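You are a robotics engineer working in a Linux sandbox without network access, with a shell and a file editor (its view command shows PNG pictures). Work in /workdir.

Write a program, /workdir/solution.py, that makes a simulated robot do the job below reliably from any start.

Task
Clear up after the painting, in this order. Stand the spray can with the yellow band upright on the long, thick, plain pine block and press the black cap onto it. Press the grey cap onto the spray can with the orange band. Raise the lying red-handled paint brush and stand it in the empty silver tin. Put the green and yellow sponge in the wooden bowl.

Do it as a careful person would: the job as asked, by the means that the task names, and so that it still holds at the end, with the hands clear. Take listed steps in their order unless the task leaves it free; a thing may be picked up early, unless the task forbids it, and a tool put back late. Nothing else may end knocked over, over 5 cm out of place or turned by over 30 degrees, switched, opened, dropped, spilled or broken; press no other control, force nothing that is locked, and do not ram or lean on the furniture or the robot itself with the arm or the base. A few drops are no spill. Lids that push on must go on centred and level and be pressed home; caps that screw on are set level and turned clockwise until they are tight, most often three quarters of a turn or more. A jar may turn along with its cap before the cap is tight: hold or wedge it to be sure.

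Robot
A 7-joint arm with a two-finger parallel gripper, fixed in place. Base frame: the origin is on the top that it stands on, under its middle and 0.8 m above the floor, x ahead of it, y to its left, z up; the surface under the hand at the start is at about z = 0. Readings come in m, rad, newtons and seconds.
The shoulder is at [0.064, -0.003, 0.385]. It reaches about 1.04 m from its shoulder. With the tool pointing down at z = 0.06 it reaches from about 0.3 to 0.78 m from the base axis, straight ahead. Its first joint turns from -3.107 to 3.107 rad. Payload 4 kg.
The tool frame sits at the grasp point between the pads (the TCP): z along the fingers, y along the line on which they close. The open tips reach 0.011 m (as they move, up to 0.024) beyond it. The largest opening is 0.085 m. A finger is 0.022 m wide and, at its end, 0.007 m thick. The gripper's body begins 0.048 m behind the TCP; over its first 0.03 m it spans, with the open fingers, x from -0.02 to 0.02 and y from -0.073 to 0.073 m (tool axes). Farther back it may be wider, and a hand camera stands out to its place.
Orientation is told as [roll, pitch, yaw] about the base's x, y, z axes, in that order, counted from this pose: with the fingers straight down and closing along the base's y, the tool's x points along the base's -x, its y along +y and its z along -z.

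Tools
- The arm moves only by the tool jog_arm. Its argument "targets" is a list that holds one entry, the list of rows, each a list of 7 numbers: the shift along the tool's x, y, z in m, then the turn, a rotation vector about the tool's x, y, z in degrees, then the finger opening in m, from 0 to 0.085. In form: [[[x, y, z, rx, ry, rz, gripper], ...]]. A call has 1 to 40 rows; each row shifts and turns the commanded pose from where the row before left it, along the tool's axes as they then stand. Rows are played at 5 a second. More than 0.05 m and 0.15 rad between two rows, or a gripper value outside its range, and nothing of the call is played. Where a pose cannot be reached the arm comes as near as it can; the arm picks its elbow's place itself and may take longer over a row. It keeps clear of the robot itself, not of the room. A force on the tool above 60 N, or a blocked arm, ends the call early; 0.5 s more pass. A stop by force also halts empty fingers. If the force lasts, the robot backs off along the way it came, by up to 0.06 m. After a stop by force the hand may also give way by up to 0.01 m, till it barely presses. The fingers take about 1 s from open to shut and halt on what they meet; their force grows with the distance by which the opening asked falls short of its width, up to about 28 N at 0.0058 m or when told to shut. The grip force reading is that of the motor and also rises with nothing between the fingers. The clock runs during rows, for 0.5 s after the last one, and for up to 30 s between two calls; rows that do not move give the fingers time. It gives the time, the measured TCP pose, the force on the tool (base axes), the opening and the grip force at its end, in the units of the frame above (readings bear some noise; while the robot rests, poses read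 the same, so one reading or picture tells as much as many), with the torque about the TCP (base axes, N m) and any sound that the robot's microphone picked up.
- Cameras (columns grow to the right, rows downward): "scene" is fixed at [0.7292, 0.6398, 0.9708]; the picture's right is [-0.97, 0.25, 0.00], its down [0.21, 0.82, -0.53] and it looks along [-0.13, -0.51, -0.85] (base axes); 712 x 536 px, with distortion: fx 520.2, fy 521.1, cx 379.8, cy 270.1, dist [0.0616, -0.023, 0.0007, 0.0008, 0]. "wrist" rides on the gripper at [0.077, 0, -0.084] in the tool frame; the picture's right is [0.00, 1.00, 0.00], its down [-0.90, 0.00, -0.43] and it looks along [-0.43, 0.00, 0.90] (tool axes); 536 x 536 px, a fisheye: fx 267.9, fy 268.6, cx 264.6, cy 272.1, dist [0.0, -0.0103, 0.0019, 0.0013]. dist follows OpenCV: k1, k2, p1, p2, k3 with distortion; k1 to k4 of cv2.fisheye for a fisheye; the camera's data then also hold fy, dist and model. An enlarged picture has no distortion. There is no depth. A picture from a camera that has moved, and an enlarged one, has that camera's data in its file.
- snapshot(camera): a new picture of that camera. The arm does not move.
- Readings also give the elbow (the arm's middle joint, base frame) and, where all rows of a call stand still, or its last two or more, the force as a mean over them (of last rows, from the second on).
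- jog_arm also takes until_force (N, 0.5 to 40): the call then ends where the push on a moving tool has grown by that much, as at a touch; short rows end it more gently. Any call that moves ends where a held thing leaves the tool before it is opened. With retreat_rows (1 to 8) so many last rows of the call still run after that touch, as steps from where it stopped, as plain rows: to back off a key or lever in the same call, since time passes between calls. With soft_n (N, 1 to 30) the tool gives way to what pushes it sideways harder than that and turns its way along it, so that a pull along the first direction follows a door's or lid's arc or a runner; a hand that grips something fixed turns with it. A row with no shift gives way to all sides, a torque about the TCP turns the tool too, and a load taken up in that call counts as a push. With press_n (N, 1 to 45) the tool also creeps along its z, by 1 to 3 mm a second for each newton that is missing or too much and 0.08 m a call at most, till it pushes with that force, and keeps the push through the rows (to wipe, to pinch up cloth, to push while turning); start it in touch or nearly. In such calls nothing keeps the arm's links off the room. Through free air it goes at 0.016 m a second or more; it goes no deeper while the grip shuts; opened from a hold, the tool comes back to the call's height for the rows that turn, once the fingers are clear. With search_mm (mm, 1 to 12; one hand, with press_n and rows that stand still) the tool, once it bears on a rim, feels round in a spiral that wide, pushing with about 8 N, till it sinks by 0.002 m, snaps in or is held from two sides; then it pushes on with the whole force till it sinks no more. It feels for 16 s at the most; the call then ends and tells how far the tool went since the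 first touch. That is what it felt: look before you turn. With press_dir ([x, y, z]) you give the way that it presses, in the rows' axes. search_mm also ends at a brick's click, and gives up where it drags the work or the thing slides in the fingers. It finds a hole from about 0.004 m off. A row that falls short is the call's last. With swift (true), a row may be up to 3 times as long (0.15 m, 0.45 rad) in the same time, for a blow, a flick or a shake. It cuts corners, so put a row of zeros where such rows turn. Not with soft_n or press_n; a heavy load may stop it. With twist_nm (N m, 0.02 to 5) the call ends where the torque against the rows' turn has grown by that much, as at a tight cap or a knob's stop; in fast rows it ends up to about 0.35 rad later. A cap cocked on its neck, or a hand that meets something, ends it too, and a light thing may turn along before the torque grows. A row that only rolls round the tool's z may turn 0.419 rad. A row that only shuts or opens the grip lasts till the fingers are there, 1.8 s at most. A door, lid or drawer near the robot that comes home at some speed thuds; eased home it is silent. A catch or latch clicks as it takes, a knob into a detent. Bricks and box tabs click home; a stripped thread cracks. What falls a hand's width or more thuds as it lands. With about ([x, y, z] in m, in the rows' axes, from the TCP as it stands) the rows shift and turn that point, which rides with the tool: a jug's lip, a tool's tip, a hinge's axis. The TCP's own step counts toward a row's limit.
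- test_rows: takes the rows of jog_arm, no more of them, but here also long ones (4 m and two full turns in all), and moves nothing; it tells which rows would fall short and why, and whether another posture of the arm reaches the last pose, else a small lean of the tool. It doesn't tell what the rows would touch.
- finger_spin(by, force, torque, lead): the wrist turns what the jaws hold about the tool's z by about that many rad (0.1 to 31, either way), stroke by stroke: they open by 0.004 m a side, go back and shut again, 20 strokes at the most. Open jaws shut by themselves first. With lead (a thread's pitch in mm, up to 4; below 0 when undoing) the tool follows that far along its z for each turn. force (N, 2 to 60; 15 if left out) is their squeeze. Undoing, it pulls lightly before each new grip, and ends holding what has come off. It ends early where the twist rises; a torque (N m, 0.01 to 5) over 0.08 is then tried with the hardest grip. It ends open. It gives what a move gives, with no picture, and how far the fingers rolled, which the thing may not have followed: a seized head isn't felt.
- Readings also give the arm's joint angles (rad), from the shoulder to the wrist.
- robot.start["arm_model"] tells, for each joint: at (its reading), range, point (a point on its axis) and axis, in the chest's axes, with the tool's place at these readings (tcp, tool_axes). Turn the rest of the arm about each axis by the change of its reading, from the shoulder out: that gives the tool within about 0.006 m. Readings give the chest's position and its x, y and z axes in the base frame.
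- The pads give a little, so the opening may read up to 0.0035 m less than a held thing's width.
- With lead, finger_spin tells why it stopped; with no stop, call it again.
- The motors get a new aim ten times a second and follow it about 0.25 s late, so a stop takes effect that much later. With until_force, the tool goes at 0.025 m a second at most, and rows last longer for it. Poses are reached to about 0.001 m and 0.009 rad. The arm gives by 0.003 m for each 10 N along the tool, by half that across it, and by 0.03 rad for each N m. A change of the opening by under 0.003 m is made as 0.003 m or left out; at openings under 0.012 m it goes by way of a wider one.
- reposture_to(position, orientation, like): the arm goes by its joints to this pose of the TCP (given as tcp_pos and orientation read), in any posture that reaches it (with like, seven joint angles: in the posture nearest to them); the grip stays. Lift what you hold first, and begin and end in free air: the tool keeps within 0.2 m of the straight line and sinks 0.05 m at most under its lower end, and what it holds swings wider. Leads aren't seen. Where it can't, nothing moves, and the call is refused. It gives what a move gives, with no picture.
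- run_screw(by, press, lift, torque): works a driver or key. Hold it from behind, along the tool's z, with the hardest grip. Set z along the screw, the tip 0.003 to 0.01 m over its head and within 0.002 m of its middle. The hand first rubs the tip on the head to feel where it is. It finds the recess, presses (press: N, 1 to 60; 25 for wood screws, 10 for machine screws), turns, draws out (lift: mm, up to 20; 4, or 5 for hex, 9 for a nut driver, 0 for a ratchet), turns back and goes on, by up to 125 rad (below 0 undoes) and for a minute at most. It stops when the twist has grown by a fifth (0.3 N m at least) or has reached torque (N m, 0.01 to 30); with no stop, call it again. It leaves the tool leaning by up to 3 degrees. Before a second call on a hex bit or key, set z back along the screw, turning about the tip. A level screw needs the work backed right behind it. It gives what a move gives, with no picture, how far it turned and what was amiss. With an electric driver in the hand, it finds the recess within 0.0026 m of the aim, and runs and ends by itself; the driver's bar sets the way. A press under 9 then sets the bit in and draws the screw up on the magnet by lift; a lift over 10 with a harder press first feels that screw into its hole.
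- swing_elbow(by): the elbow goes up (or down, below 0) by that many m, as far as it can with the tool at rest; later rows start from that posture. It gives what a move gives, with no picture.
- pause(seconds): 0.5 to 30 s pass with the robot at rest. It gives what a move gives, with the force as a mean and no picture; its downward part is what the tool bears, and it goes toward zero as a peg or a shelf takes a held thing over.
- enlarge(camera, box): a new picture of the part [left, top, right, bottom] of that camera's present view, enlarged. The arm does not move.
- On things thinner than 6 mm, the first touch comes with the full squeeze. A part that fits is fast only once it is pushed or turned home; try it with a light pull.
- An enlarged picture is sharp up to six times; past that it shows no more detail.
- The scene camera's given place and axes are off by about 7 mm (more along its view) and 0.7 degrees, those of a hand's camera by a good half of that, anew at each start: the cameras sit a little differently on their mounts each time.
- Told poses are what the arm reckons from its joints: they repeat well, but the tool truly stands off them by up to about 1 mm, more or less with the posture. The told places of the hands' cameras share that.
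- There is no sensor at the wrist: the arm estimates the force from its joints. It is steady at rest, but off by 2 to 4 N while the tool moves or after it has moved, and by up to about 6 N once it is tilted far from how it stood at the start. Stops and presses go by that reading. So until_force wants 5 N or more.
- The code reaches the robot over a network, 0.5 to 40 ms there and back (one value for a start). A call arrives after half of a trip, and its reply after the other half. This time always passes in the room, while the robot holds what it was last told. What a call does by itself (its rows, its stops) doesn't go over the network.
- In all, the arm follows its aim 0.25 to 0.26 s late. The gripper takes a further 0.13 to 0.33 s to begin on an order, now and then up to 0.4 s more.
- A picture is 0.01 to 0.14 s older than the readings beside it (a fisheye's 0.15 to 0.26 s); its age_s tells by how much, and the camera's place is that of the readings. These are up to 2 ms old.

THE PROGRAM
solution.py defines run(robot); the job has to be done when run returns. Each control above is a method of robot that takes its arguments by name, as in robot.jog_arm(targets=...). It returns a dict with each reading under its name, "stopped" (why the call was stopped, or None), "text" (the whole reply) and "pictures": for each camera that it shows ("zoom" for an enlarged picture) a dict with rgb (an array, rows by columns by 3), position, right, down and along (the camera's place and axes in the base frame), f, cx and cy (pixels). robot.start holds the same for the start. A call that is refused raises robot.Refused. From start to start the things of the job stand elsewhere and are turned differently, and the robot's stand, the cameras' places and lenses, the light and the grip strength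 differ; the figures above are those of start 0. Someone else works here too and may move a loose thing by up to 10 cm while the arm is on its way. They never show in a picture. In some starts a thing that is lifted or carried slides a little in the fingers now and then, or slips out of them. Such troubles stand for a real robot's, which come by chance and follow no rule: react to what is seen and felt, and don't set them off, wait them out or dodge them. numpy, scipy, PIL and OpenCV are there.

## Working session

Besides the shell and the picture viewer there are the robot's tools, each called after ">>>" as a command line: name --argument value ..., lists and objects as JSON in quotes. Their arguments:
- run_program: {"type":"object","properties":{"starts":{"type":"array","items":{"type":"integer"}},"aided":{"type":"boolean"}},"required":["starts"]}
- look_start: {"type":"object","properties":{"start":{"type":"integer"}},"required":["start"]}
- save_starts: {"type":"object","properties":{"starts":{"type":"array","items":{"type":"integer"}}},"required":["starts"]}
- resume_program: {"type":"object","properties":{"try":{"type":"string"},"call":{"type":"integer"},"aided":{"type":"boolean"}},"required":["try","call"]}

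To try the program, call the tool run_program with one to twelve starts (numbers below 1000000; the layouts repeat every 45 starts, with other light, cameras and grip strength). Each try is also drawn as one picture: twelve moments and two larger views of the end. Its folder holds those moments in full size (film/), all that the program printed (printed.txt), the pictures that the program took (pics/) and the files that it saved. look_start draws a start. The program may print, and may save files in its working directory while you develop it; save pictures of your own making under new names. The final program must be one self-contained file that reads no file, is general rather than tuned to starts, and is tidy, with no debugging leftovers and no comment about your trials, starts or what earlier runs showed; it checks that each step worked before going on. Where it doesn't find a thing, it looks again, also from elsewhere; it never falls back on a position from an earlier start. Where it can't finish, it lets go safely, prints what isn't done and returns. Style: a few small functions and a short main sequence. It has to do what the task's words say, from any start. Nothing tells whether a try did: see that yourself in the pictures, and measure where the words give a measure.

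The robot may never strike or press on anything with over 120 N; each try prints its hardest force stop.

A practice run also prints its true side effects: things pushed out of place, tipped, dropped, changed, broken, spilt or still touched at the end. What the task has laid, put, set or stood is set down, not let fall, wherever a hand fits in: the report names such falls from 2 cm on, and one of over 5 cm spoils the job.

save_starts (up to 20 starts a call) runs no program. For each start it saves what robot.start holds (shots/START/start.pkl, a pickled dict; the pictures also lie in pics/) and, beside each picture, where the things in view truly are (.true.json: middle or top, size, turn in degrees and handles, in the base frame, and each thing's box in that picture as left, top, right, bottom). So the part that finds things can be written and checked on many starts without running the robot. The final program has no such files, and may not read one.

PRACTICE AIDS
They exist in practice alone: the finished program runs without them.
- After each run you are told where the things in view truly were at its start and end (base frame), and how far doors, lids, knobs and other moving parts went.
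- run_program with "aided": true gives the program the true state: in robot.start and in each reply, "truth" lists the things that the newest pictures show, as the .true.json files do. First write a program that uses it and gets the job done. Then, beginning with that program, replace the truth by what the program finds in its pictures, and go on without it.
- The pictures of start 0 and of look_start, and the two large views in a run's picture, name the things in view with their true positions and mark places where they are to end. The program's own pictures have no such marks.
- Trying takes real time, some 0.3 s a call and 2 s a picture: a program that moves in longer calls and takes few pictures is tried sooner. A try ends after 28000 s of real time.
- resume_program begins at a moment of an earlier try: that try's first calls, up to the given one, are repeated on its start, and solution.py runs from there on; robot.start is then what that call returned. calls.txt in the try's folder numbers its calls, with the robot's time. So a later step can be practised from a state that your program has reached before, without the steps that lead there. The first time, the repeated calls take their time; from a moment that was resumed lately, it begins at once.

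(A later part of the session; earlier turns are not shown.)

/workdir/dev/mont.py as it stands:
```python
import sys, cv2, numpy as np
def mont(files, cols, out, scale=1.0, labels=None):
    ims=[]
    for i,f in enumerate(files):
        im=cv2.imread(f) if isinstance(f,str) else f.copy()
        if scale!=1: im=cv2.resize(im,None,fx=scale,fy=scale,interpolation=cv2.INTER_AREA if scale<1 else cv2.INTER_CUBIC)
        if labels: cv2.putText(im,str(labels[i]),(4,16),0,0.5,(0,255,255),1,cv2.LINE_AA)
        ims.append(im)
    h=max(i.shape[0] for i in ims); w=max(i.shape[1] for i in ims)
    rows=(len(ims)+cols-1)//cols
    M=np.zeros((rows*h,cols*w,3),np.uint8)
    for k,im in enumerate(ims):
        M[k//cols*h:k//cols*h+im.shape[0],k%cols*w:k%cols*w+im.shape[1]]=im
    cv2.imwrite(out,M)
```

View /workdir/view/sc18.png

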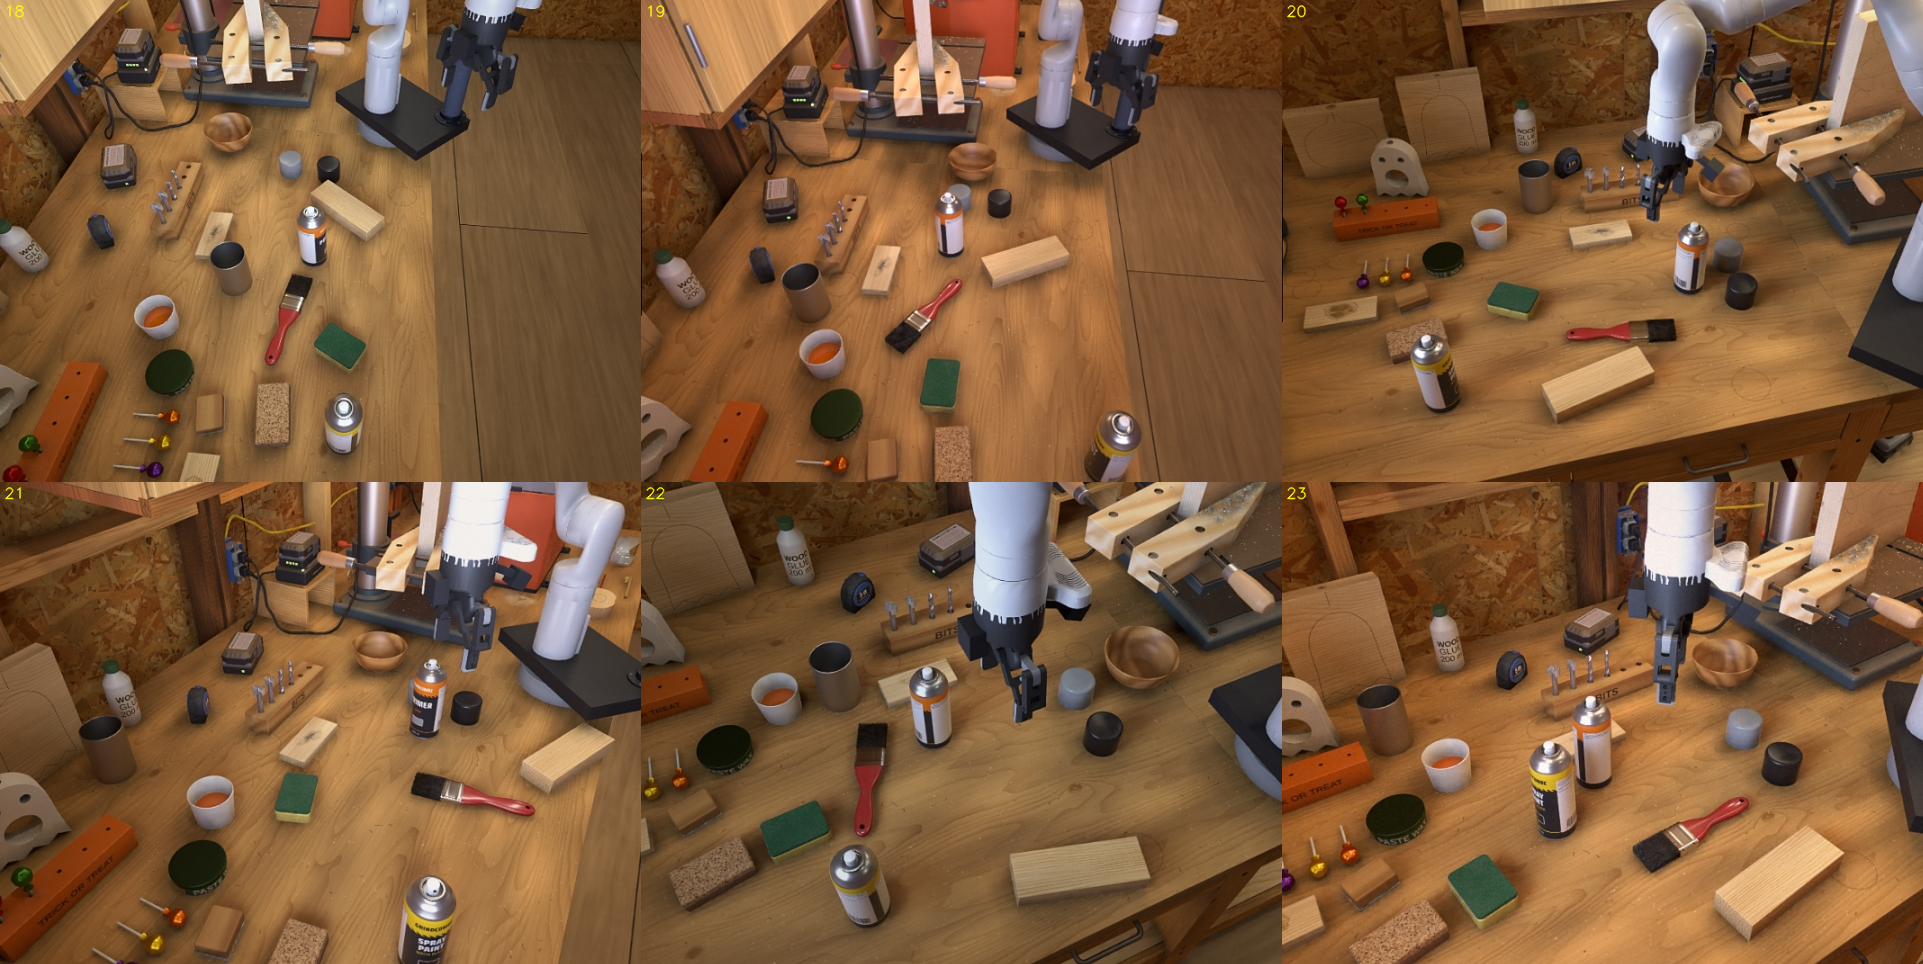

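```bash
cd /workdir; cat > solution.py <<'E'
import time, pickle, numpy as np
def show(tag, r):
    print('==', tag, {k:(v if k not in ('pictures','text','truth','arm_model') else (list(v) if k=='pictures' else '..')) for k,v in r.items()})
    print(r['text'])
def run(robot):
    print([a for a in dir(robot) if not a.startswith('__')])
    t=time.time()
    r=robot.jog_arm(targets=[[[0,0,-0.04,0,0,0,0.085]]*2]); print(time.time()-t); show('jog',r); t=time.time()
    r=robot.snapshot(camera='wrist'); print(time.time()-t); show('snap',r); t=time.time()
    r=robot.enlarge(camera='scene',box=[380,180,540,300]); print(time.time()-t); show('enl',r); t=time.time()
    print({k:(v if k!='rgb' else v.shape) for k,v in r['pictures']['zoom'].items()})
    r=robot.enlarge(camera='wrist',box=[100,150,330,380]); print(time.time()-t); show('enl',r); t=time.time()
    print({k:(v if k!='rgb' else v.shape) for k,v in r['pictures']['zoom'].items()})
    r=robot.enlarge(camera='scene',box=[100,230,220,330])
    r=robot.enlarge(camera='scene',box=[260,300,440,435])
    r=robot.enlarge(camera='scene',box=[340,420,440,500])
    r=robot.enlarge(camera='scene',box=[0,0,712,536])
    print({k:(v if k!='rgb' else v.shape) for k,v in r['pictures']['zoom'].items()})
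    r=robot.enlarge(camera='wrist',box=[0,0,536,536])
    print({k:(v if k!='rgb' else v.shape) for k,v in r['pictures']['zoom'].items()})
    r=robot.test_rows(targets=[[[-0.8,0,0,0,0,0,0.085]]]); show('test',r)
    t=time.time()
    r=robot.reposture_to(position=[0.5,0.2,0.4],orientation=[0,-0.5,0.3]); print(time.time()-t); show('rep',r)
    r=robot.snapshot(camera='scene')
    r=robot.pause(seconds=0.5); show('pause',r)
E
```

```text
(no output)
```

>>> run_program --starts '[0]' --aided true

```text
start 0: the program ran to its end; ended at 7 s after 13 calls; force stops 0; side effects: none; picture: runs/004_start0/film.png
truly, at the start (base frame, m): black spray paint can middle [0.699, 0.458, 0.089], turned 22.0 degrees; pine offcut middle [0.429, 0.397, 0.019], turned -43.0 degrees; gray primer spray can middle [0.465, 0.127, 0.089], turned 159.0 degrees; paint brush middle [0.64, 0.258, 0.008], turned -56.0 degrees; brush tin middle [1.057, 0.009, 0.055], turned 133.0 degrees; sponge middle [0.805, 0.29, 0.016]; wooden candy bowl middle [0.428, -0.138, 0.031], turned -44.0 degrees; lid middle [0.332, 0.092, 0.026], turned -135.0 degrees
truly, at the end (base frame, m): black spray paint can middle [0.699, 0.458, 0.089], turned 22.0 degrees; pine offcut middle [0.429, 0.397, 0.019], turned -43.0 degrees; gray primer spray can middle [0.465, 0.127, 0.089], turned 159.0 degrees; paint brush middle [0.64, 0.258, 0.008], turned -56.0 degrees; brush tin middle [1.057, 0.009, 0.055], turned 133.0 degrees; sponge middle [0.805, 0.29, 0.016]; wooden candy bowl middle [0.428, -0.138, 0.031], turned -44.0 degrees; lid middle [0.332, 0.092, 0.026], turned -135.0 degrees; lid middle [0.403, 0.007, 0.026], turned -135.0 degrees
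, 'rgb': (539, 712, 3)}
{'position': array([0.1976, 0.3508, 0.5392]), 'right': array([1.e-04, 1.e+00, 2.e-04]), 'down': array([ 9.021e-01, -2.000e-04,  4.316e-01]), 'along': array([ 4.316e-01,  2.000e-04, -9.021e-01]), 'f': 125.0, 'cx': 267.8, 'cy': 267.8, 'age_s': 0.204, 'rgb': (536, 536, 3)}
== test {'stopped': None, 'text': '..', 'would fall short': 'row 1 (row 1: joint 6 at its end (1 is at the shoulder); short by 0.492 m and 0.0 rad; no clear posture reaches the last pose from here)', 'truth': '..', 'pictures': []}
would fall short: row 1 (row 1: joint 6 at its end (1 is at the shoulder); short by 0.492 m and 0.0 rad; no clear posture reaches the last pose from here)
2.992617130279541
== rep {'stopped': None, 'text': '..', 'time': 5.8, 'tcp_pos': [0.4997, 0.1998, 0.4003], 'orientation': [0.004, -0.499, 0.293], 'ft_force': [1.3, 0.1, -1.2], 'wrist_torque': [-0.27, 0.23, -0.19], 'opening': 0.0853, 'grasp_force': 0.1, 'joint angles': [-0.475, 0.314, -1.204, 1.852, 0.665, 0.784, 2.405], 'elbow': [0.1659, -0.0651, 0.7872], 'chest position': [-0.0001, -0.0001, 0.3847], 'chest axes': [[1.0, 0.0, 0.0], [0.0, 1.0, 0.0], [0.0, 0.0, 1.0]], 'truth': '..', 'pictures': []}
time: 5.8
tcp_pos: [0.4997, 0.1998, 0.4003]
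orientation: [0.004, -0.499, 0.293]
ft_force: [1.3, 0.1, -1.2]
wrist_torque: [-0.27, 0.23, -0.19]
opening: 0.0853
grasp_force: 0.1
joint angles: [-0.475, 0.314, -1.204, 1.852, 0.665, 0.784, 2.405]
elbow: [0.1659, -0.0651, 0.7872]
chest position: [-0.0001, -0.0001, 0.3847]
chest axes: [[1.0, 0.0, 0.0], [0.0, 1.0, 0.0], [0.0, 0.0, 1.0]]
== pause {'stopped': None, 'text': '..', 'time': 6.9, 'tcp_pos': [0.4997, 0.1999, 0.4003], 'orientation': [0.004, -0.499, 0.293], 'ft_force': [1.2, 0.0, -1.2], 'mean force': [1.25, -0.01, -1.23], 'wrist_torque': [-0.26, 0.23, -0.19], 'opening': 0.0853, 'grasp_force': 0.1, 'joint angles': [-0.473, 0.314, -1.203, 1.852, 0.667, 0.784, 2.405], 'elbow': [0.1659, -0.0651, 0.7872], 'chest position': [-0.0001, -0.0001, 0.3847], 'chest axes': [[1.0, 0.0, 0.0], [0.0, 1.0, 0.0], [0.0, 0.0, 1.0]], 'truth': '..', 'pictures': []}
time: 6.9
tcp_pos: [0.4997, 0.1999, 0.4003]
orientation: [0.004, -0.499, 0.293]
ft_force: [1.2, 0.0, -1.2]
mean force: [1.25, -0.01, -1.23]
wrist_torque: [-0.26, 0.23, -0.19]
opening: 0.0853
grasp_force: 0.1
joint angles: [-0.473, 0.314, -1.203, 1.852, 0.667, 0.784, 2.405]
elbow: [0.1659, -0.0651, 0.7872]
chest position: [-0.0001, -0.0001, 0.3847]
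chest axes: [[1.0, 0.0, 0.0], [0.0, 1.0, 0.0], [0.0, 0.0, 1.0]]
```

```bash
cd /workdir; ls runs runs/004_start0 runs/004_start0/*/; cat runs/004_start0/calls.txt; grep -v '^\(time\|tcp_pos\|orient\|ft_\|wrist_\|open\|grasp\|joint\|elbow\|chest\)' runs/004_start0/printed.txt | cut -c1-700 | head -40
python3 - <<'E'
import sys,glob; sys.path.insert(0,'dev')
from mont import mont
f=sorted(glob.glob('runs/004_start0/pics/*zoom*.png'));print(f)
mont(f[:6],3,'view/a.png',0.9)
E
```

```text
runs:
004_start0

runs/004_start0:
calls.txt
film
film.png
pics
printed.txt
solution.py

runs/004_start0/film/:
00_0s.png
01_0s.png
02_6s.png
03_6s.png
04_6s.png
05_6s.png
06_6s.png
07_6s.png
08_6s.png
09_6s.png
10_7s.png
11_7s.png

runs/004_start0/pics/:
000_scene.json
000_scene.png
000_wrist.json
000_wrist.png
002_wrist.json
002_wrist.png
003_zoom.json
003_zoom.png
004_zoom.json
004_zoom.png
005_zoom.json
005_zoom.png
006_zoom.json
006_zoom.png
007_zoom.json
007_zoom.png
008_zoom.json
008_zoom.png
009_zoom.json
009_zoom.png
013_scene.json
013_scene.png
1 1.4 s jog_arm
2 1.4 s snapshot
3 1.4 s enlarge
4 1.5 s enlarge
5 1.5 s enlarge
6 1.5 s enlarge
7 1.5 s enlarge
8 1.5 s enlarge
9 1.5 s enlarge
10 1.6 s test_rows
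11 5.8 s reposture_to
12 5.8 s snapshot
13 6.9 s pause
['Refused', '_answer', '_n', 'start']
1.0899267196655273
== jog {'stopped': None, 'text': '..', 'time': 1.4, 'tcp_pos': [0.2741, 0.3509, 0.4546], 'orientation': [0.0, 0.0, 0.0], 'ft_force': [2.5, -1.0, -0.5], 'wrist_torque': [0.12, 0.47, -0.32], 'opening': 0.0853, 'grasp_force': 0.0, 'joint angles': [0.939, 0.239, -0.106, 1.428, 0.024, 1.475, 2.098], 'elbow': [0.1229, 0.077, 0.794], "joints allow a turn about the tool's z of": [5.236, -1.047], 'chest position': [-0.0001, -0.0001, 0.3847], 'chest axes': [[1.0, 0.0, 0.0], [0.0, 1.0, 0.0], [0.0, 0.0, 1.0]], 'truth': '..', 'pictures': []}
0.8450915813446045
== snap {'stopped': None, 'text': '..', 'taken': '', 'truth': '..', 'pictures': ['wrist']}
taken
0.5430934429168701
== enl {'stopped': None, 'text': '..', '4.48 times; it has an f, cx and cy of its own': '', 'truth': '..', 'pictures': ['zoom']}
4.48 times; it has an f, cx and cy of its own
{'position': array([0.7292, 0.6398, 0.9708]), 'right': array([-0.9678,  0.2517,  0.    ]), 'down': array([ 0.2141,  0.8236, -0.5252]), 'along': array([-0.1322, -0.5083, -0.851 ]), 'f': 2329.2, 'cx': -0.8, 'cy': 403.6, 'age_s': 0.046, 'rgb': (539, 712, 3)}
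0.6165733337402344
== enl {'stopped': None, 'text': '..', '1.87 times; it has an f, cx and cy of its own': '', 'truth': '..', 'pictures': ['zoom']}
1.87 times; it has an f, cx and cy of its own
{'position': array([0.1976, 0.3508, 0.5392]), 'right': array([1.e-04, 1.e+00, 3.e-04]), 'down': array([ 9.021e-01, -3.000e-04,  4.317e-01]), 'along': array([ 4.317e-01,  2.000e-04, -9.021e-01]), 'f': 501.7, 'cx': 394.7, 'cy': 287.1, 'age_s': 0.2, 'rgb': (536, 536, 3)}
{'position': array([0.7292, 0.6398, 0.9708]), 'right': array([-0.9678,  0.2517,  0.    ]), 'down': array([ 0.2141,  0.8236, -0.5252]), 'along': array([-0.1322, -0.5083, -0.851 ]), 'f': 531.4, 'cx': 378.8, 'cy': 271.6, 'age_s': 0.026, 'rgb': (539, 712, 3)}
{'position': array([0.1976, 0.3508, 0.5392]), 'right': array([1.e-04, 1.e+00, 2.e-04]), 'down': array([ 9.021e-01, -2.000e-04,  4.316e-01]), 'along': array([ 4.316e-01,  2.000e-04, -9.021e-01]), 'f': 125.0, 'cx': 267.8, 'cy': 267.8, 'age_s': 0.204, 'rgb': (536, 536, 3)}
== test {'stopped': None, 'text': '..', 'would fall short': 'row 1 (row 1: joint 6 at its end (1 is at the shoulder); short by 0.492 m and 0.0 rad; no clear posture reaches the last pose from here)', 'truth': '..', 'pictures': []}
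would fall short: row 1 (row 1: joint 6 at its end (1 is at the shoulder); short by 0.492 m and 0.0 rad; no clear posture reaches the last pose from here)
2.992617130279541
== rep {'stopped': None, 'text': '..', 'time': 5.8, 'tcp_pos': [0.4997, 0.1998, 0.4003], 'orientation': [0.004, -0.499, 0.293], 'ft_force': [1.3, 0.1, -1.2], 'wrist_torque': [-0.27, 0.23, -0.19], 'opening': 0.0853, 'grasp_force': 0.1, 'joint angles': [-0.475, 0.314, -1.204, 1.852, 0.665, 0.784, 2.405], 'elbow': [0.1659, -0.0651, 0.7872], 'chest position': [-0.0001, -0.0001, 0.3847], 'chest axes': [[1.0, 0.0, 0.0], [0.0, 1.0, 0.0], [0.0, 0.0, 1.0]], 'truth': '..', 'pictures': []}
== pause {'stopped': None, 'text': '..', 'time': 6.9, 'tcp_pos': [0.4997, 0.1999, 0.4003], 'orientation': [0.004, -0.499, 0.293], 'ft_force': [1.2, 0.0, -1.2], 'mean force': [1.25, -0.01, -1.23], 'wrist_torque': [-0.26, 0.23, -0.19], 'opening': 0.0853, 'grasp_force': 0.1, 'joint angles': [-0.473, 0.314, -1.203, 1.852, 0.667, 0.784, 2.405], 'elbow': [0.1659, -0.0651, 0.7872], 'chest position': [-0.0001, -0.0001, 0.3847], 'chest axes': [[1.0, 0.0, 0.0], [0.0, 1.0, 0.0], [0.0, 0.0, 1.0]], 'truth': '..', 'pictures': []}
mean force: [1.25, -0.01, -1.23]
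['runs/004_start0/pics/003_zoom.png', 'runs/004_start0/pics/004_zoom.png', 'runs/004_start0/pics/005_zoom.png', 'runs/004_start0/pics/006_zoom.png', 'runs/004_start0/pics/007_zoom.png', 'runs/004_start0/pics/008_zoom.png', 'runs/004_start0/pics/009_zoom.png']
```

View /workdir/view/a.png

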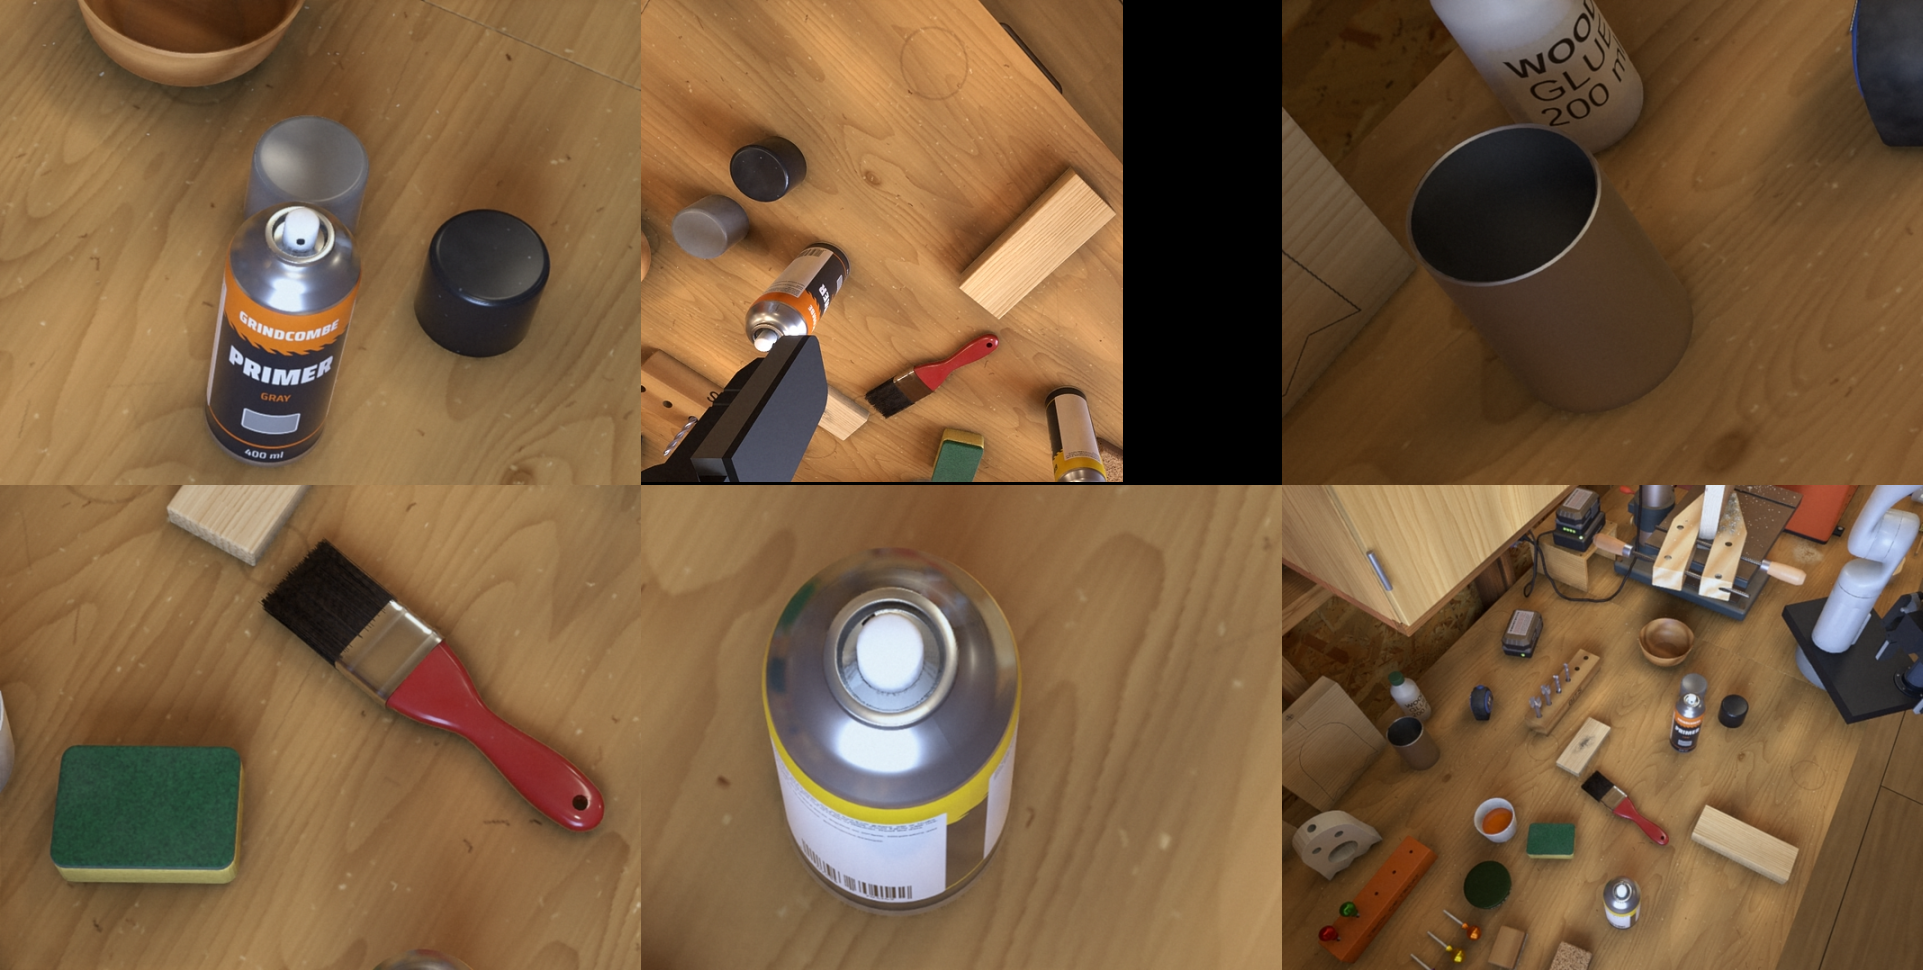

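```bash
cd /workdir; cat > dev/k0.py <<'E'
import pickle, numpy as np
from scipy.spatial.transform import Rotation as Rot
np.set_printoptions(precision=4,suppress=True,linewidth=200)
d=pickle.load(open('shots/0/start.pkl','rb')); m=d['arm_model']
def fk(m,q,chest):
    R=np.eye(3);t=np.zeros(3);pts=[];ax=[]
    for i in range(7):
        p=R@np.array(m['point'][i])+t;a=R@np.array(m['axis'][i]);pts.append(p+chest);ax.append(a)
        Q=Rot.from_rotvec(a/np.linalg.norm(a)*(q[i]-m['at'][i])).as_matrix()
        R=Q@R;t=Q@(t-p)+p
    return R@np.array(m['tcp'])+t+chest, R@np.array(m['tool_axes']).T,np.array(pts),np.array(ax)
p,R,pts,ax=fk(m,[-0.473, 0.314, -1.203, 1.852, 0.667, 0.784, 2.405],np.array(d['chest position']))
print(p,Rot.from_matrix(R@np.diag([-1,1,-1])).as_euler('xyz'))
for s in (0,1,2,3,22):
    d=pickle.load(open(f'shots/{s}/start.pkl','rb')); m=d['arm_model']
    p,R,pts,ax=fk(m,np.zeros(7),np.array(d['chest position']))
    print(s,d['chest position'],d['joint angles'],p,R.round(3).tolist());print(np.c_[pts,ax])
E
python3 dev/k0.py
```

```text
[0.4997 0.1996 0.4002] [ 0.0024 -0.4989  0.2952]
0 [-0.0001, -0.0001, 0.3847] [0.951, 0.281, -0.091, 1.634, 0.026, 1.229, 2.096] [0.0599 0.0013 1.4293] [[-1.0, -0.0, -0.0], [0.0, -1.0, 0.0], [-0.0, 0.0, 1.0]]
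[[ 0.0599 -0.0001  0.2564  0.      0.      1.    ]
 [ 0.0599 -0.0055  0.3847  0.      1.      0.    ]
 [ 0.0598 -0.0119  0.5951  0.      0.     -1.    ]
 [ 0.0599 -0.0055  0.8055 -0.      1.     -0.    ]
 [ 0.0599  0.0009  1.0138  0.      0.     -1.    ]
 [ 0.0599  0.0011  1.1198  0.      1.     -0.0001]
 [ 0.0599  0.0013  1.2873  0.0001 -0.     -1.    ]]
1 [-0.0002, -0.0, 0.3849] [2.227, -0.703, 1.485, 1.606, 0.703, 1.597, 2.4] [0.0599 0.0013 1.4295] [[-1.0, 0.0, -0.0], [-0.0, -1.0, -0.0], [-0.0, 0.0, 1.0]]
[[ 0.0598  0.      0.2566  0.      0.      1.    ]
 [ 0.0598 -0.0054  0.3849 -0.0001  1.      0.    ]
 [ 0.0598 -0.0117  0.5953  0.     -0.     -1.    ]
 [ 0.0599 -0.0053  0.8057 -0.0001  1.      0.    ]
 [ 0.0599  0.001   1.0141  0.0001  0.0001 -1.    ]
 [ 0.0599  0.0011  1.12   -0.0001  0.9999  0.0001]
 [ 0.0599  0.0013  1.2874  0.      0.     -1.    ]]
2 [0.0, -0.0, 0.3849] [1.005, 0.459, 0.007, 1.396, -0.003, 1.286, 2.145] [0.06   0.0012 1.4296] [[-1.0, 0.0, -0.0], [-0.0, -1.0, -0.0], [-0.0, -0.0, 1.0]]
[[ 0.06    0.      0.2566  0.      0.      1.    ]
 [ 0.06   -0.0054  0.3849 -0.      1.      0.    ]
 [ 0.06   -0.0118  0.5954  0.0001  0.0001 -1.    ]
 [ 0.06   -0.0054  0.8057 -0.0001  1.     -0.    ]
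 [ 0.06    0.0009  1.0141  0.0002  0.     -1.    ]
 [ 0.06    0.0012  1.1201 -0.0001  1.      0.    ]
 [ 0.06    0.0013  1.2875  0.0001  0.     -1.    ]]
3 [-0.0001, 0.0001, 0.3848] [0.358, 0.534, 0.815, 1.45, -0.391, 1.321, -2.655] [0.0599 0.0015 1.4295] [[-1.0, -0.0, 0.0], [0.0, -1.0, -0.0], [0.0, -0.0, 1.0]]
[[ 0.0599  0.0001  0.2565  0.      0.      1.    ]
 [ 0.0599 -0.0052  0.3848  0.      1.      0.    ]
 [ 0.0599 -0.0116  0.5952 -0.0001  0.     -1.0001]
 [ 0.0599 -0.0053  0.8056  0.0001  1.      0.0001]
 [ 0.06    0.0011  1.014   0.      0.     -1.    ]
 [ 0.0599  0.0013  1.12    0.0003  1.      0.    ]
 [ 0.0599  0.0015  1.2875 -0.0001  0.0001 -1.    ]]
22 [-0.0, -0.0001, 0.3848] [0.335, 0.579, 0.918, 1.484, -0.466, 1.311, -2.517] [0.06   0.0012 1.4294] [[-1.0, 0.0, 0.0], [-0.0, -1.0, -0.0], [0.0, -0.0, 1.0]]
[[ 0.06   -0.0001  0.2565  0.      0.      1.    ]
 [ 0.06   -0.0055  0.3848  0.0001  1.      0.    ]
 [ 0.06   -0.0118  0.5952 -0.0001 -0.     -1.    ]
 [ 0.06   -0.0055  0.8056  0.      1.      0.    ]
 [ 0.06    0.0009  1.014  -0.0001 -0.     -1.    ]
 [ 0.06    0.0011  1.1199  0.0001  1.     -0.    ]
 [ 0.06    0.0013  1.2874 -0.0001  0.0001 -1.    ]]
```

View /workdir/runs/004_start0/film.png

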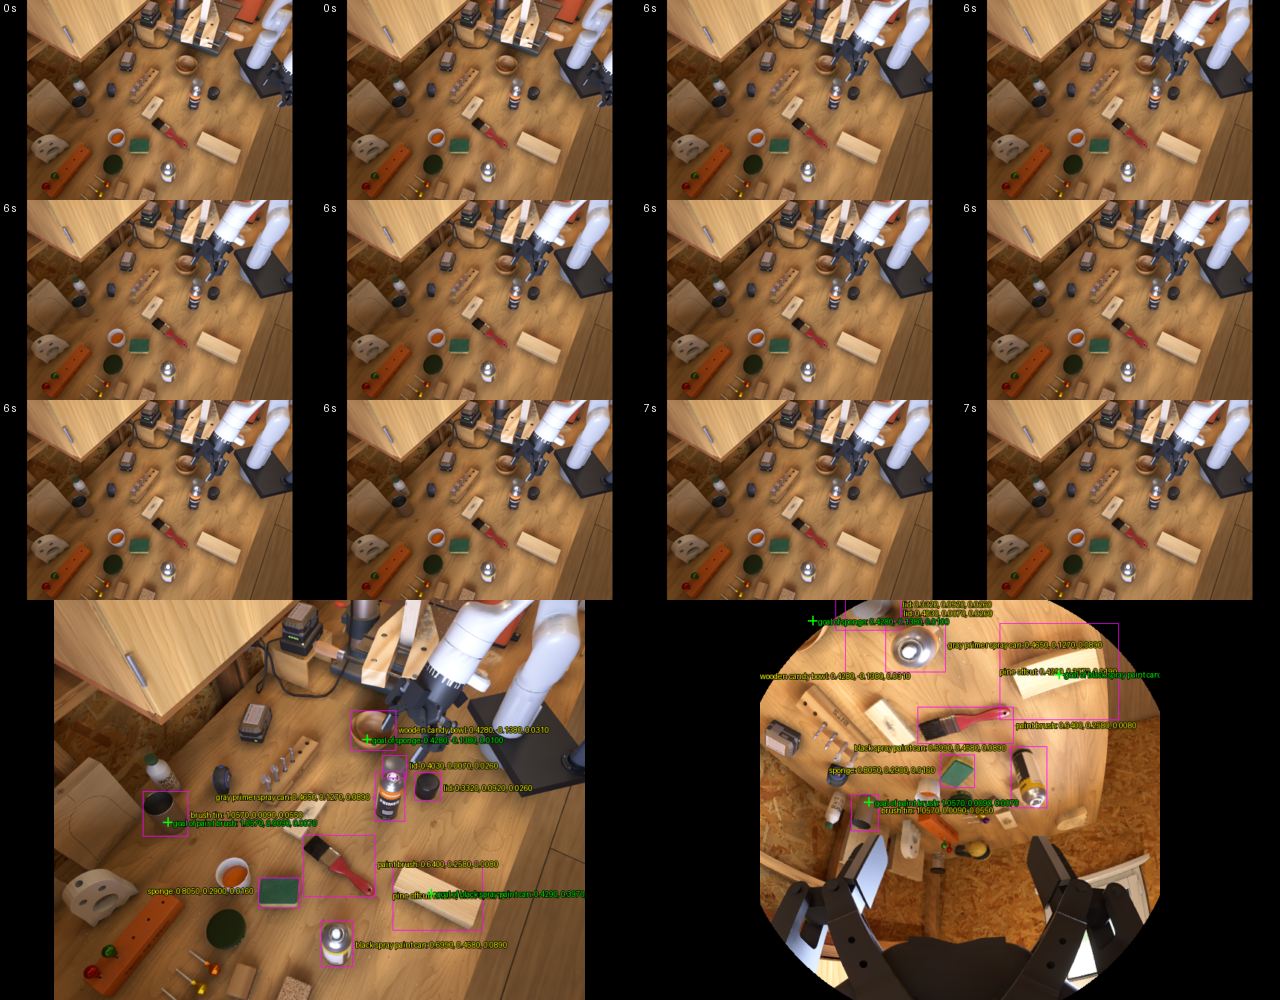

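```bash
cd /workdir; mkdir -p parts; cat > dev/base0.py <<'E'
import time, pickle, numpy as np, cv2
from scipy.spatial.transform import Rotation as Rot
np.set_printoptions(precision=4,suppress=True,linewidth=200)
DOWN=np.diag([-1.,1,-1])
def rot(ax,a): return Rot.from_euler(ax,a).as_matrix()
def pose(r): return np.array(r['tcp_pos']), Rot.from_euler('xyz',r['orientation']).as_matrix()@DOWN
def aim(az,tilt,roll=0.):
    "tool pointing along azimuth az, tilt from straight down, camera on top"
    return rot('z',az)@rot('y',np.pi-tilt)@np.diag([-1.,-1,1])@rot('z',roll)
SH=np.array([0.06,0,0.3848]);L1,L2,L3=0.4208,0.3143,0.3095
def ik(p,R):
    w=p-L3*R[:,2]-SH; h=np.hypot(w[0],w[1]); d=np.linalg.norm(w)
    c=(d*d-L1*L1-L2*L2)/(2*L1*L2)
    if abs(c)>1: return []
    q4=np.arccos(c); q1=np.arctan2(w[1],w[0]); q2=np.arctan2(h,w[2])-np.arctan2(L2*np.sin(q4),L1+L2*c)
    M=(rot('z',q1)@rot('y',q2+q4)).T@R@np.diag([-1.,-1,1])
    a,b,g=Rot.from_matrix(M).as_euler('ZYZ')
    wr=lambda x:(x+np.pi)%(2*np.pi)-np.pi
    return [np.array([q1,q2,0,q4,-a,b,-g]),np.array([q1,q2,0,q4,wr(np.pi-a),-b,wr(np.pi-g)])]
def go(robot,p,R,k=0):
    q=ik(np.array(p),R)[k]
    r=robot.reposture_to(position=list(map(float,p)),orientation=Rot.from_matrix(R@DOWN).as_euler('xyz').tolist(),like=q.tolist())
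    print('go',np.array(p),q,np.array(r['joint angles']),r['time'],r['stopped'])
    return r
def line(robot,r,p,R,g,step=0.04,**kw):
    p0,R0=pose(r); p=np.array(p,float); rv=Rot.from_matrix(R0.T@R).as_rotvec()
    n=int(max(np.linalg.norm(p-p0)/step,np.linalg.norm(rv)/0.12))+1
    rows=[]
    for i in range(n):
        Ri=R0@Rot.from_rotvec(rv*i/n).as_matrix()
        rows.append([*(Ri.T@(p-p0)/n),*np.degrees(rv/n),g])
    for i in range(0,n,40):
        r=robot.jog_arm(targets=[[list(map(float,x)) for x in rows[i:i+40]]],**kw)
    print('line',p,np.array(r['tcp_pos']),np.array(r['joint angles']),r['time'],r['stopped'],r['ft_force'],r['opening'],r['grasp_force'])
    return r
E
cat dev/base0.py > solution.py; cat >> solution.py <<'E'
def run(robot):
    s=robot.start; views=[]
    sc=s['pictures']['scene']; c=sc['position']-sc['along']*sc['position'][2]/sc['along'][2]
    az0=np.arctan2(c[1],c[0]-0.06); print('centre',c,az0)
    r=s; p,R=pose(r)
    r=line(robot,r,[p[0],p[1],0.45],R,0.085)
    def look(r):
        r=robot.pause(seconds=0.5)
        v=robot.snapshot(camera='wrist'); views.append(dict(pic=v['pictures']['wrist'],pose=pose(r),q=r['joint angles'],truth=v.get('truth')))
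        return r
    def P(az,rad,z): return [0.06+rad*np.cos(az),rad*np.sin(az),z]
    for da,rad,z,yaw,tilt in [(0,.45,.45,0,.5),(-.25,.45,.45,-.7,1.3),(-.05,.5,.5,-.7,1.3),(0,.6,.5,0,1.5),(.25,.6,.5,0,1.5),(.5,.45,.45,0,.3),(.5,.65,.45,0,.7),(.2,.65,.45,0,.7),(-.1,.65,.45,0,.7),(-.3,.45,.45,0,.3)]:
        r=go(robot,P(az0+da,rad,z),aim(az0+da+yaw,tilt)); r=look(r)
    v=robot.snapshot(camera='scene')
    pickle.dump(dict(views=views,start=s,scene=v['pictures']['scene']),open('survey.pkl','wb'))
E
```

```text
(no output)
```

>>> run_program --starts '[0]' --aided true

```text
start 0: the program ran to its end; ended at 53 s after 32 calls; force stops 0; side effects: none; picture: runs/005_start0/film.png
truly, at the start (base frame, m): black spray paint can middle [0.699, 0.458, 0.089], turned 22.0 degrees; pine offcut middle [0.429, 0.397, 0.019], turned -43.0 degrees; gray primer spray can middle [0.465, 0.127, 0.089], turned 159.0 degrees; paint brush middle [0.64, 0.258, 0.008], turned -56.0 degrees; brush tin middle [1.057, 0.009, 0.055], turned 133.0 degrees; sponge middle [0.805, 0.29, 0.016]; wooden candy bowl middle [0.428, -0.138, 0.031], turned -44.0 degrees; lid middle [0.332, 0.092, 0.026], turned -135.0 degrees
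truly, at the end (base frame, m): black spray paint can middle [0.699, 0.458, 0.089], turned 22.0 degrees; pine offcut middle [0.429, 0.397, 0.019], turned -43.0 degrees; gray primer spray can middle [0.465, 0.127, 0.089], turned 159.0 degrees; paint brush middle [0.64, 0.258, 0.008], turned -56.0 degrees; brush tin middle [1.057, 0.009, 0.055], turned 133.0 degrees; sponge middle [0.805, 0.29, 0.016]; wooden candy bowl middle [0.428, -0.138, 0.031], turned -44.0 degrees; rear clamp handle middle [0.493, -0.265, 0.24], turned to -0.0 degrees (shut -288.0, open 3600.0); wooden handscrew clamp middle [0.332, -0.284, 0.236], turned -135.0 degrees; handscrew jaw middle [0.27, -0.216, 0.236], slid to -0.0 (shut -0.004, open 0.05); wood shavings middle [0.268, -0.255, 0.265], turned -129.0 degrees; wood shavings middle [0.251, -0.24, 0.264], turned -131.0 degrees; front clamp handle middle [0.205, -0.131, 0.24], turned to -0.0 degrees (shut -288.0, open 3600.0); wood shavings middle [0.241, -0.264, 0.265], turned -116.0 degrees; wood shavings middle [0.24, -0.297, 0.265], turned -114.0 degrees; wood shavings middle [0.222, -0.283, 0.264], turned -131.0 degrees
truly, parts that move: rear clamp handle turns from -288 (shut) to 3600 (open) degrees: -0 at the start, -0 to -0 on the way, -0 at the end; front clamp handle turns from -288 (shut) to 3600 (open) degrees: -0 at the start, -0 to -0 on the way, -0 at the end; paint cupboard door turns from 0 (shut) to 110 (open) degrees: 0 at the start, 0 to 0 on the way, 0 at the end; handscrew jaw slides from -4 (shut) to 50 (open) mm: -0 at the start, -0 to -0 on the way, -0 at the end; shop light switch turns from -25 (shut) to 25 (open) degrees: 25 at the start, 25 to 25 on the way, 25 at the end
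centre [0.5784 0.0599 0.    ] 0.11512334543301057
line [0.2743 0.351  0.45  ] [0.2741 0.3509 0.45  ] [ 0.941  0.241 -0.105  1.442  0.024  1.461  2.098] 1.4 None [2.4, -0.9, -0.4] 0.0853 0.0
go [0.507  0.0517 0.45  ] [ 0.1151 -0.003   0.      1.8443 -0.      0.8003  0.    ] [ 0.244 -0.005  0.134  1.845 -0.002  0.805  0.005] 8.1 None
go [ 0.5059 -0.0605  0.45  ] [ 0.5787  0.272   0.      2.258   1.5392  1.2602 -2.5036] [ 0.581  0.278  0.003  2.253  1.539  1.264 -2.501] 17.1 None
go [0.5589 0.0325 0.5   ] [ 0.6802  0.2395  0.      2.0665  1.5333  1.2024 -2.2639] [ 0.628  0.241 -0.058  2.063  1.538  1.215 -2.26 ] 19.6 None
go [0.656  0.0689 0.5   ] [ 0.1151  0.2963  0.      2.2798  3.1416  0.9345 -3.1416] [-0.209  0.332 -0.394  2.271  3.074  0.949 -2.981] 25.7 None
go [0.6204 0.2142 0.5   ] [ 0.3651  0.2963  0.      2.2798  3.1416  0.9345 -3.1416] [ 0.016  0.337 -0.435  2.269  3.051  0.948 -2.955] 28.2 None
go [0.4275 0.2597 0.45  ] [ 0.6151  0.1178  0.      1.6354  0.      1.0884 -0.    ] [ 0.529  0.124 -0.098  1.628  0.021  1.093 -0.019] 38.7 None
go [0.5909 0.3751 0.45  ] [ 0.6151  0.3641  0.      1.5014  0.      0.5761 -0.    ] [ 0.606  0.367 -0.012  1.496  0.012  0.583 -0.01 ] 41.9 None
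go [0.678  0.2015 0.45  ] [ 0.3151  0.3641  0.      1.5014 -0.      0.5761  0.    ] [ 0.3    0.363 -0.012  1.504 -0.009  0.572  0.014] 45.1 None
go [0.7099 0.0098 0.45  ] [ 0.0151  0.3641  0.      1.5014 -0.      0.5761  0.    ] [ 0.017  0.363  0.007  1.503 -0.009  0.579  0.014] 47.8 None
go [ 0.5023 -0.0827  0.45  ] [-0.1849  0.1178  0.      1.6354  0.      1.0884 -0.    ] [-0.112  0.119  0.089  1.634 -0.017  1.094  0.017] 51.7 None
```

```bash
cd /workdir; ls runs/005_start0; python3 - <<'E'
import sys,glob; sys.path.insert(0,'dev')
from mont import mont
f=sorted(glob.glob('runs/005_start0/pics/*wrist*.png'))
mont(f,4,'view/a.png',0.9,list(range(-1,20)))
E
```

```text
calls.txt
film
film.png
pics
printed.txt
solution.py
survey.pkl
```

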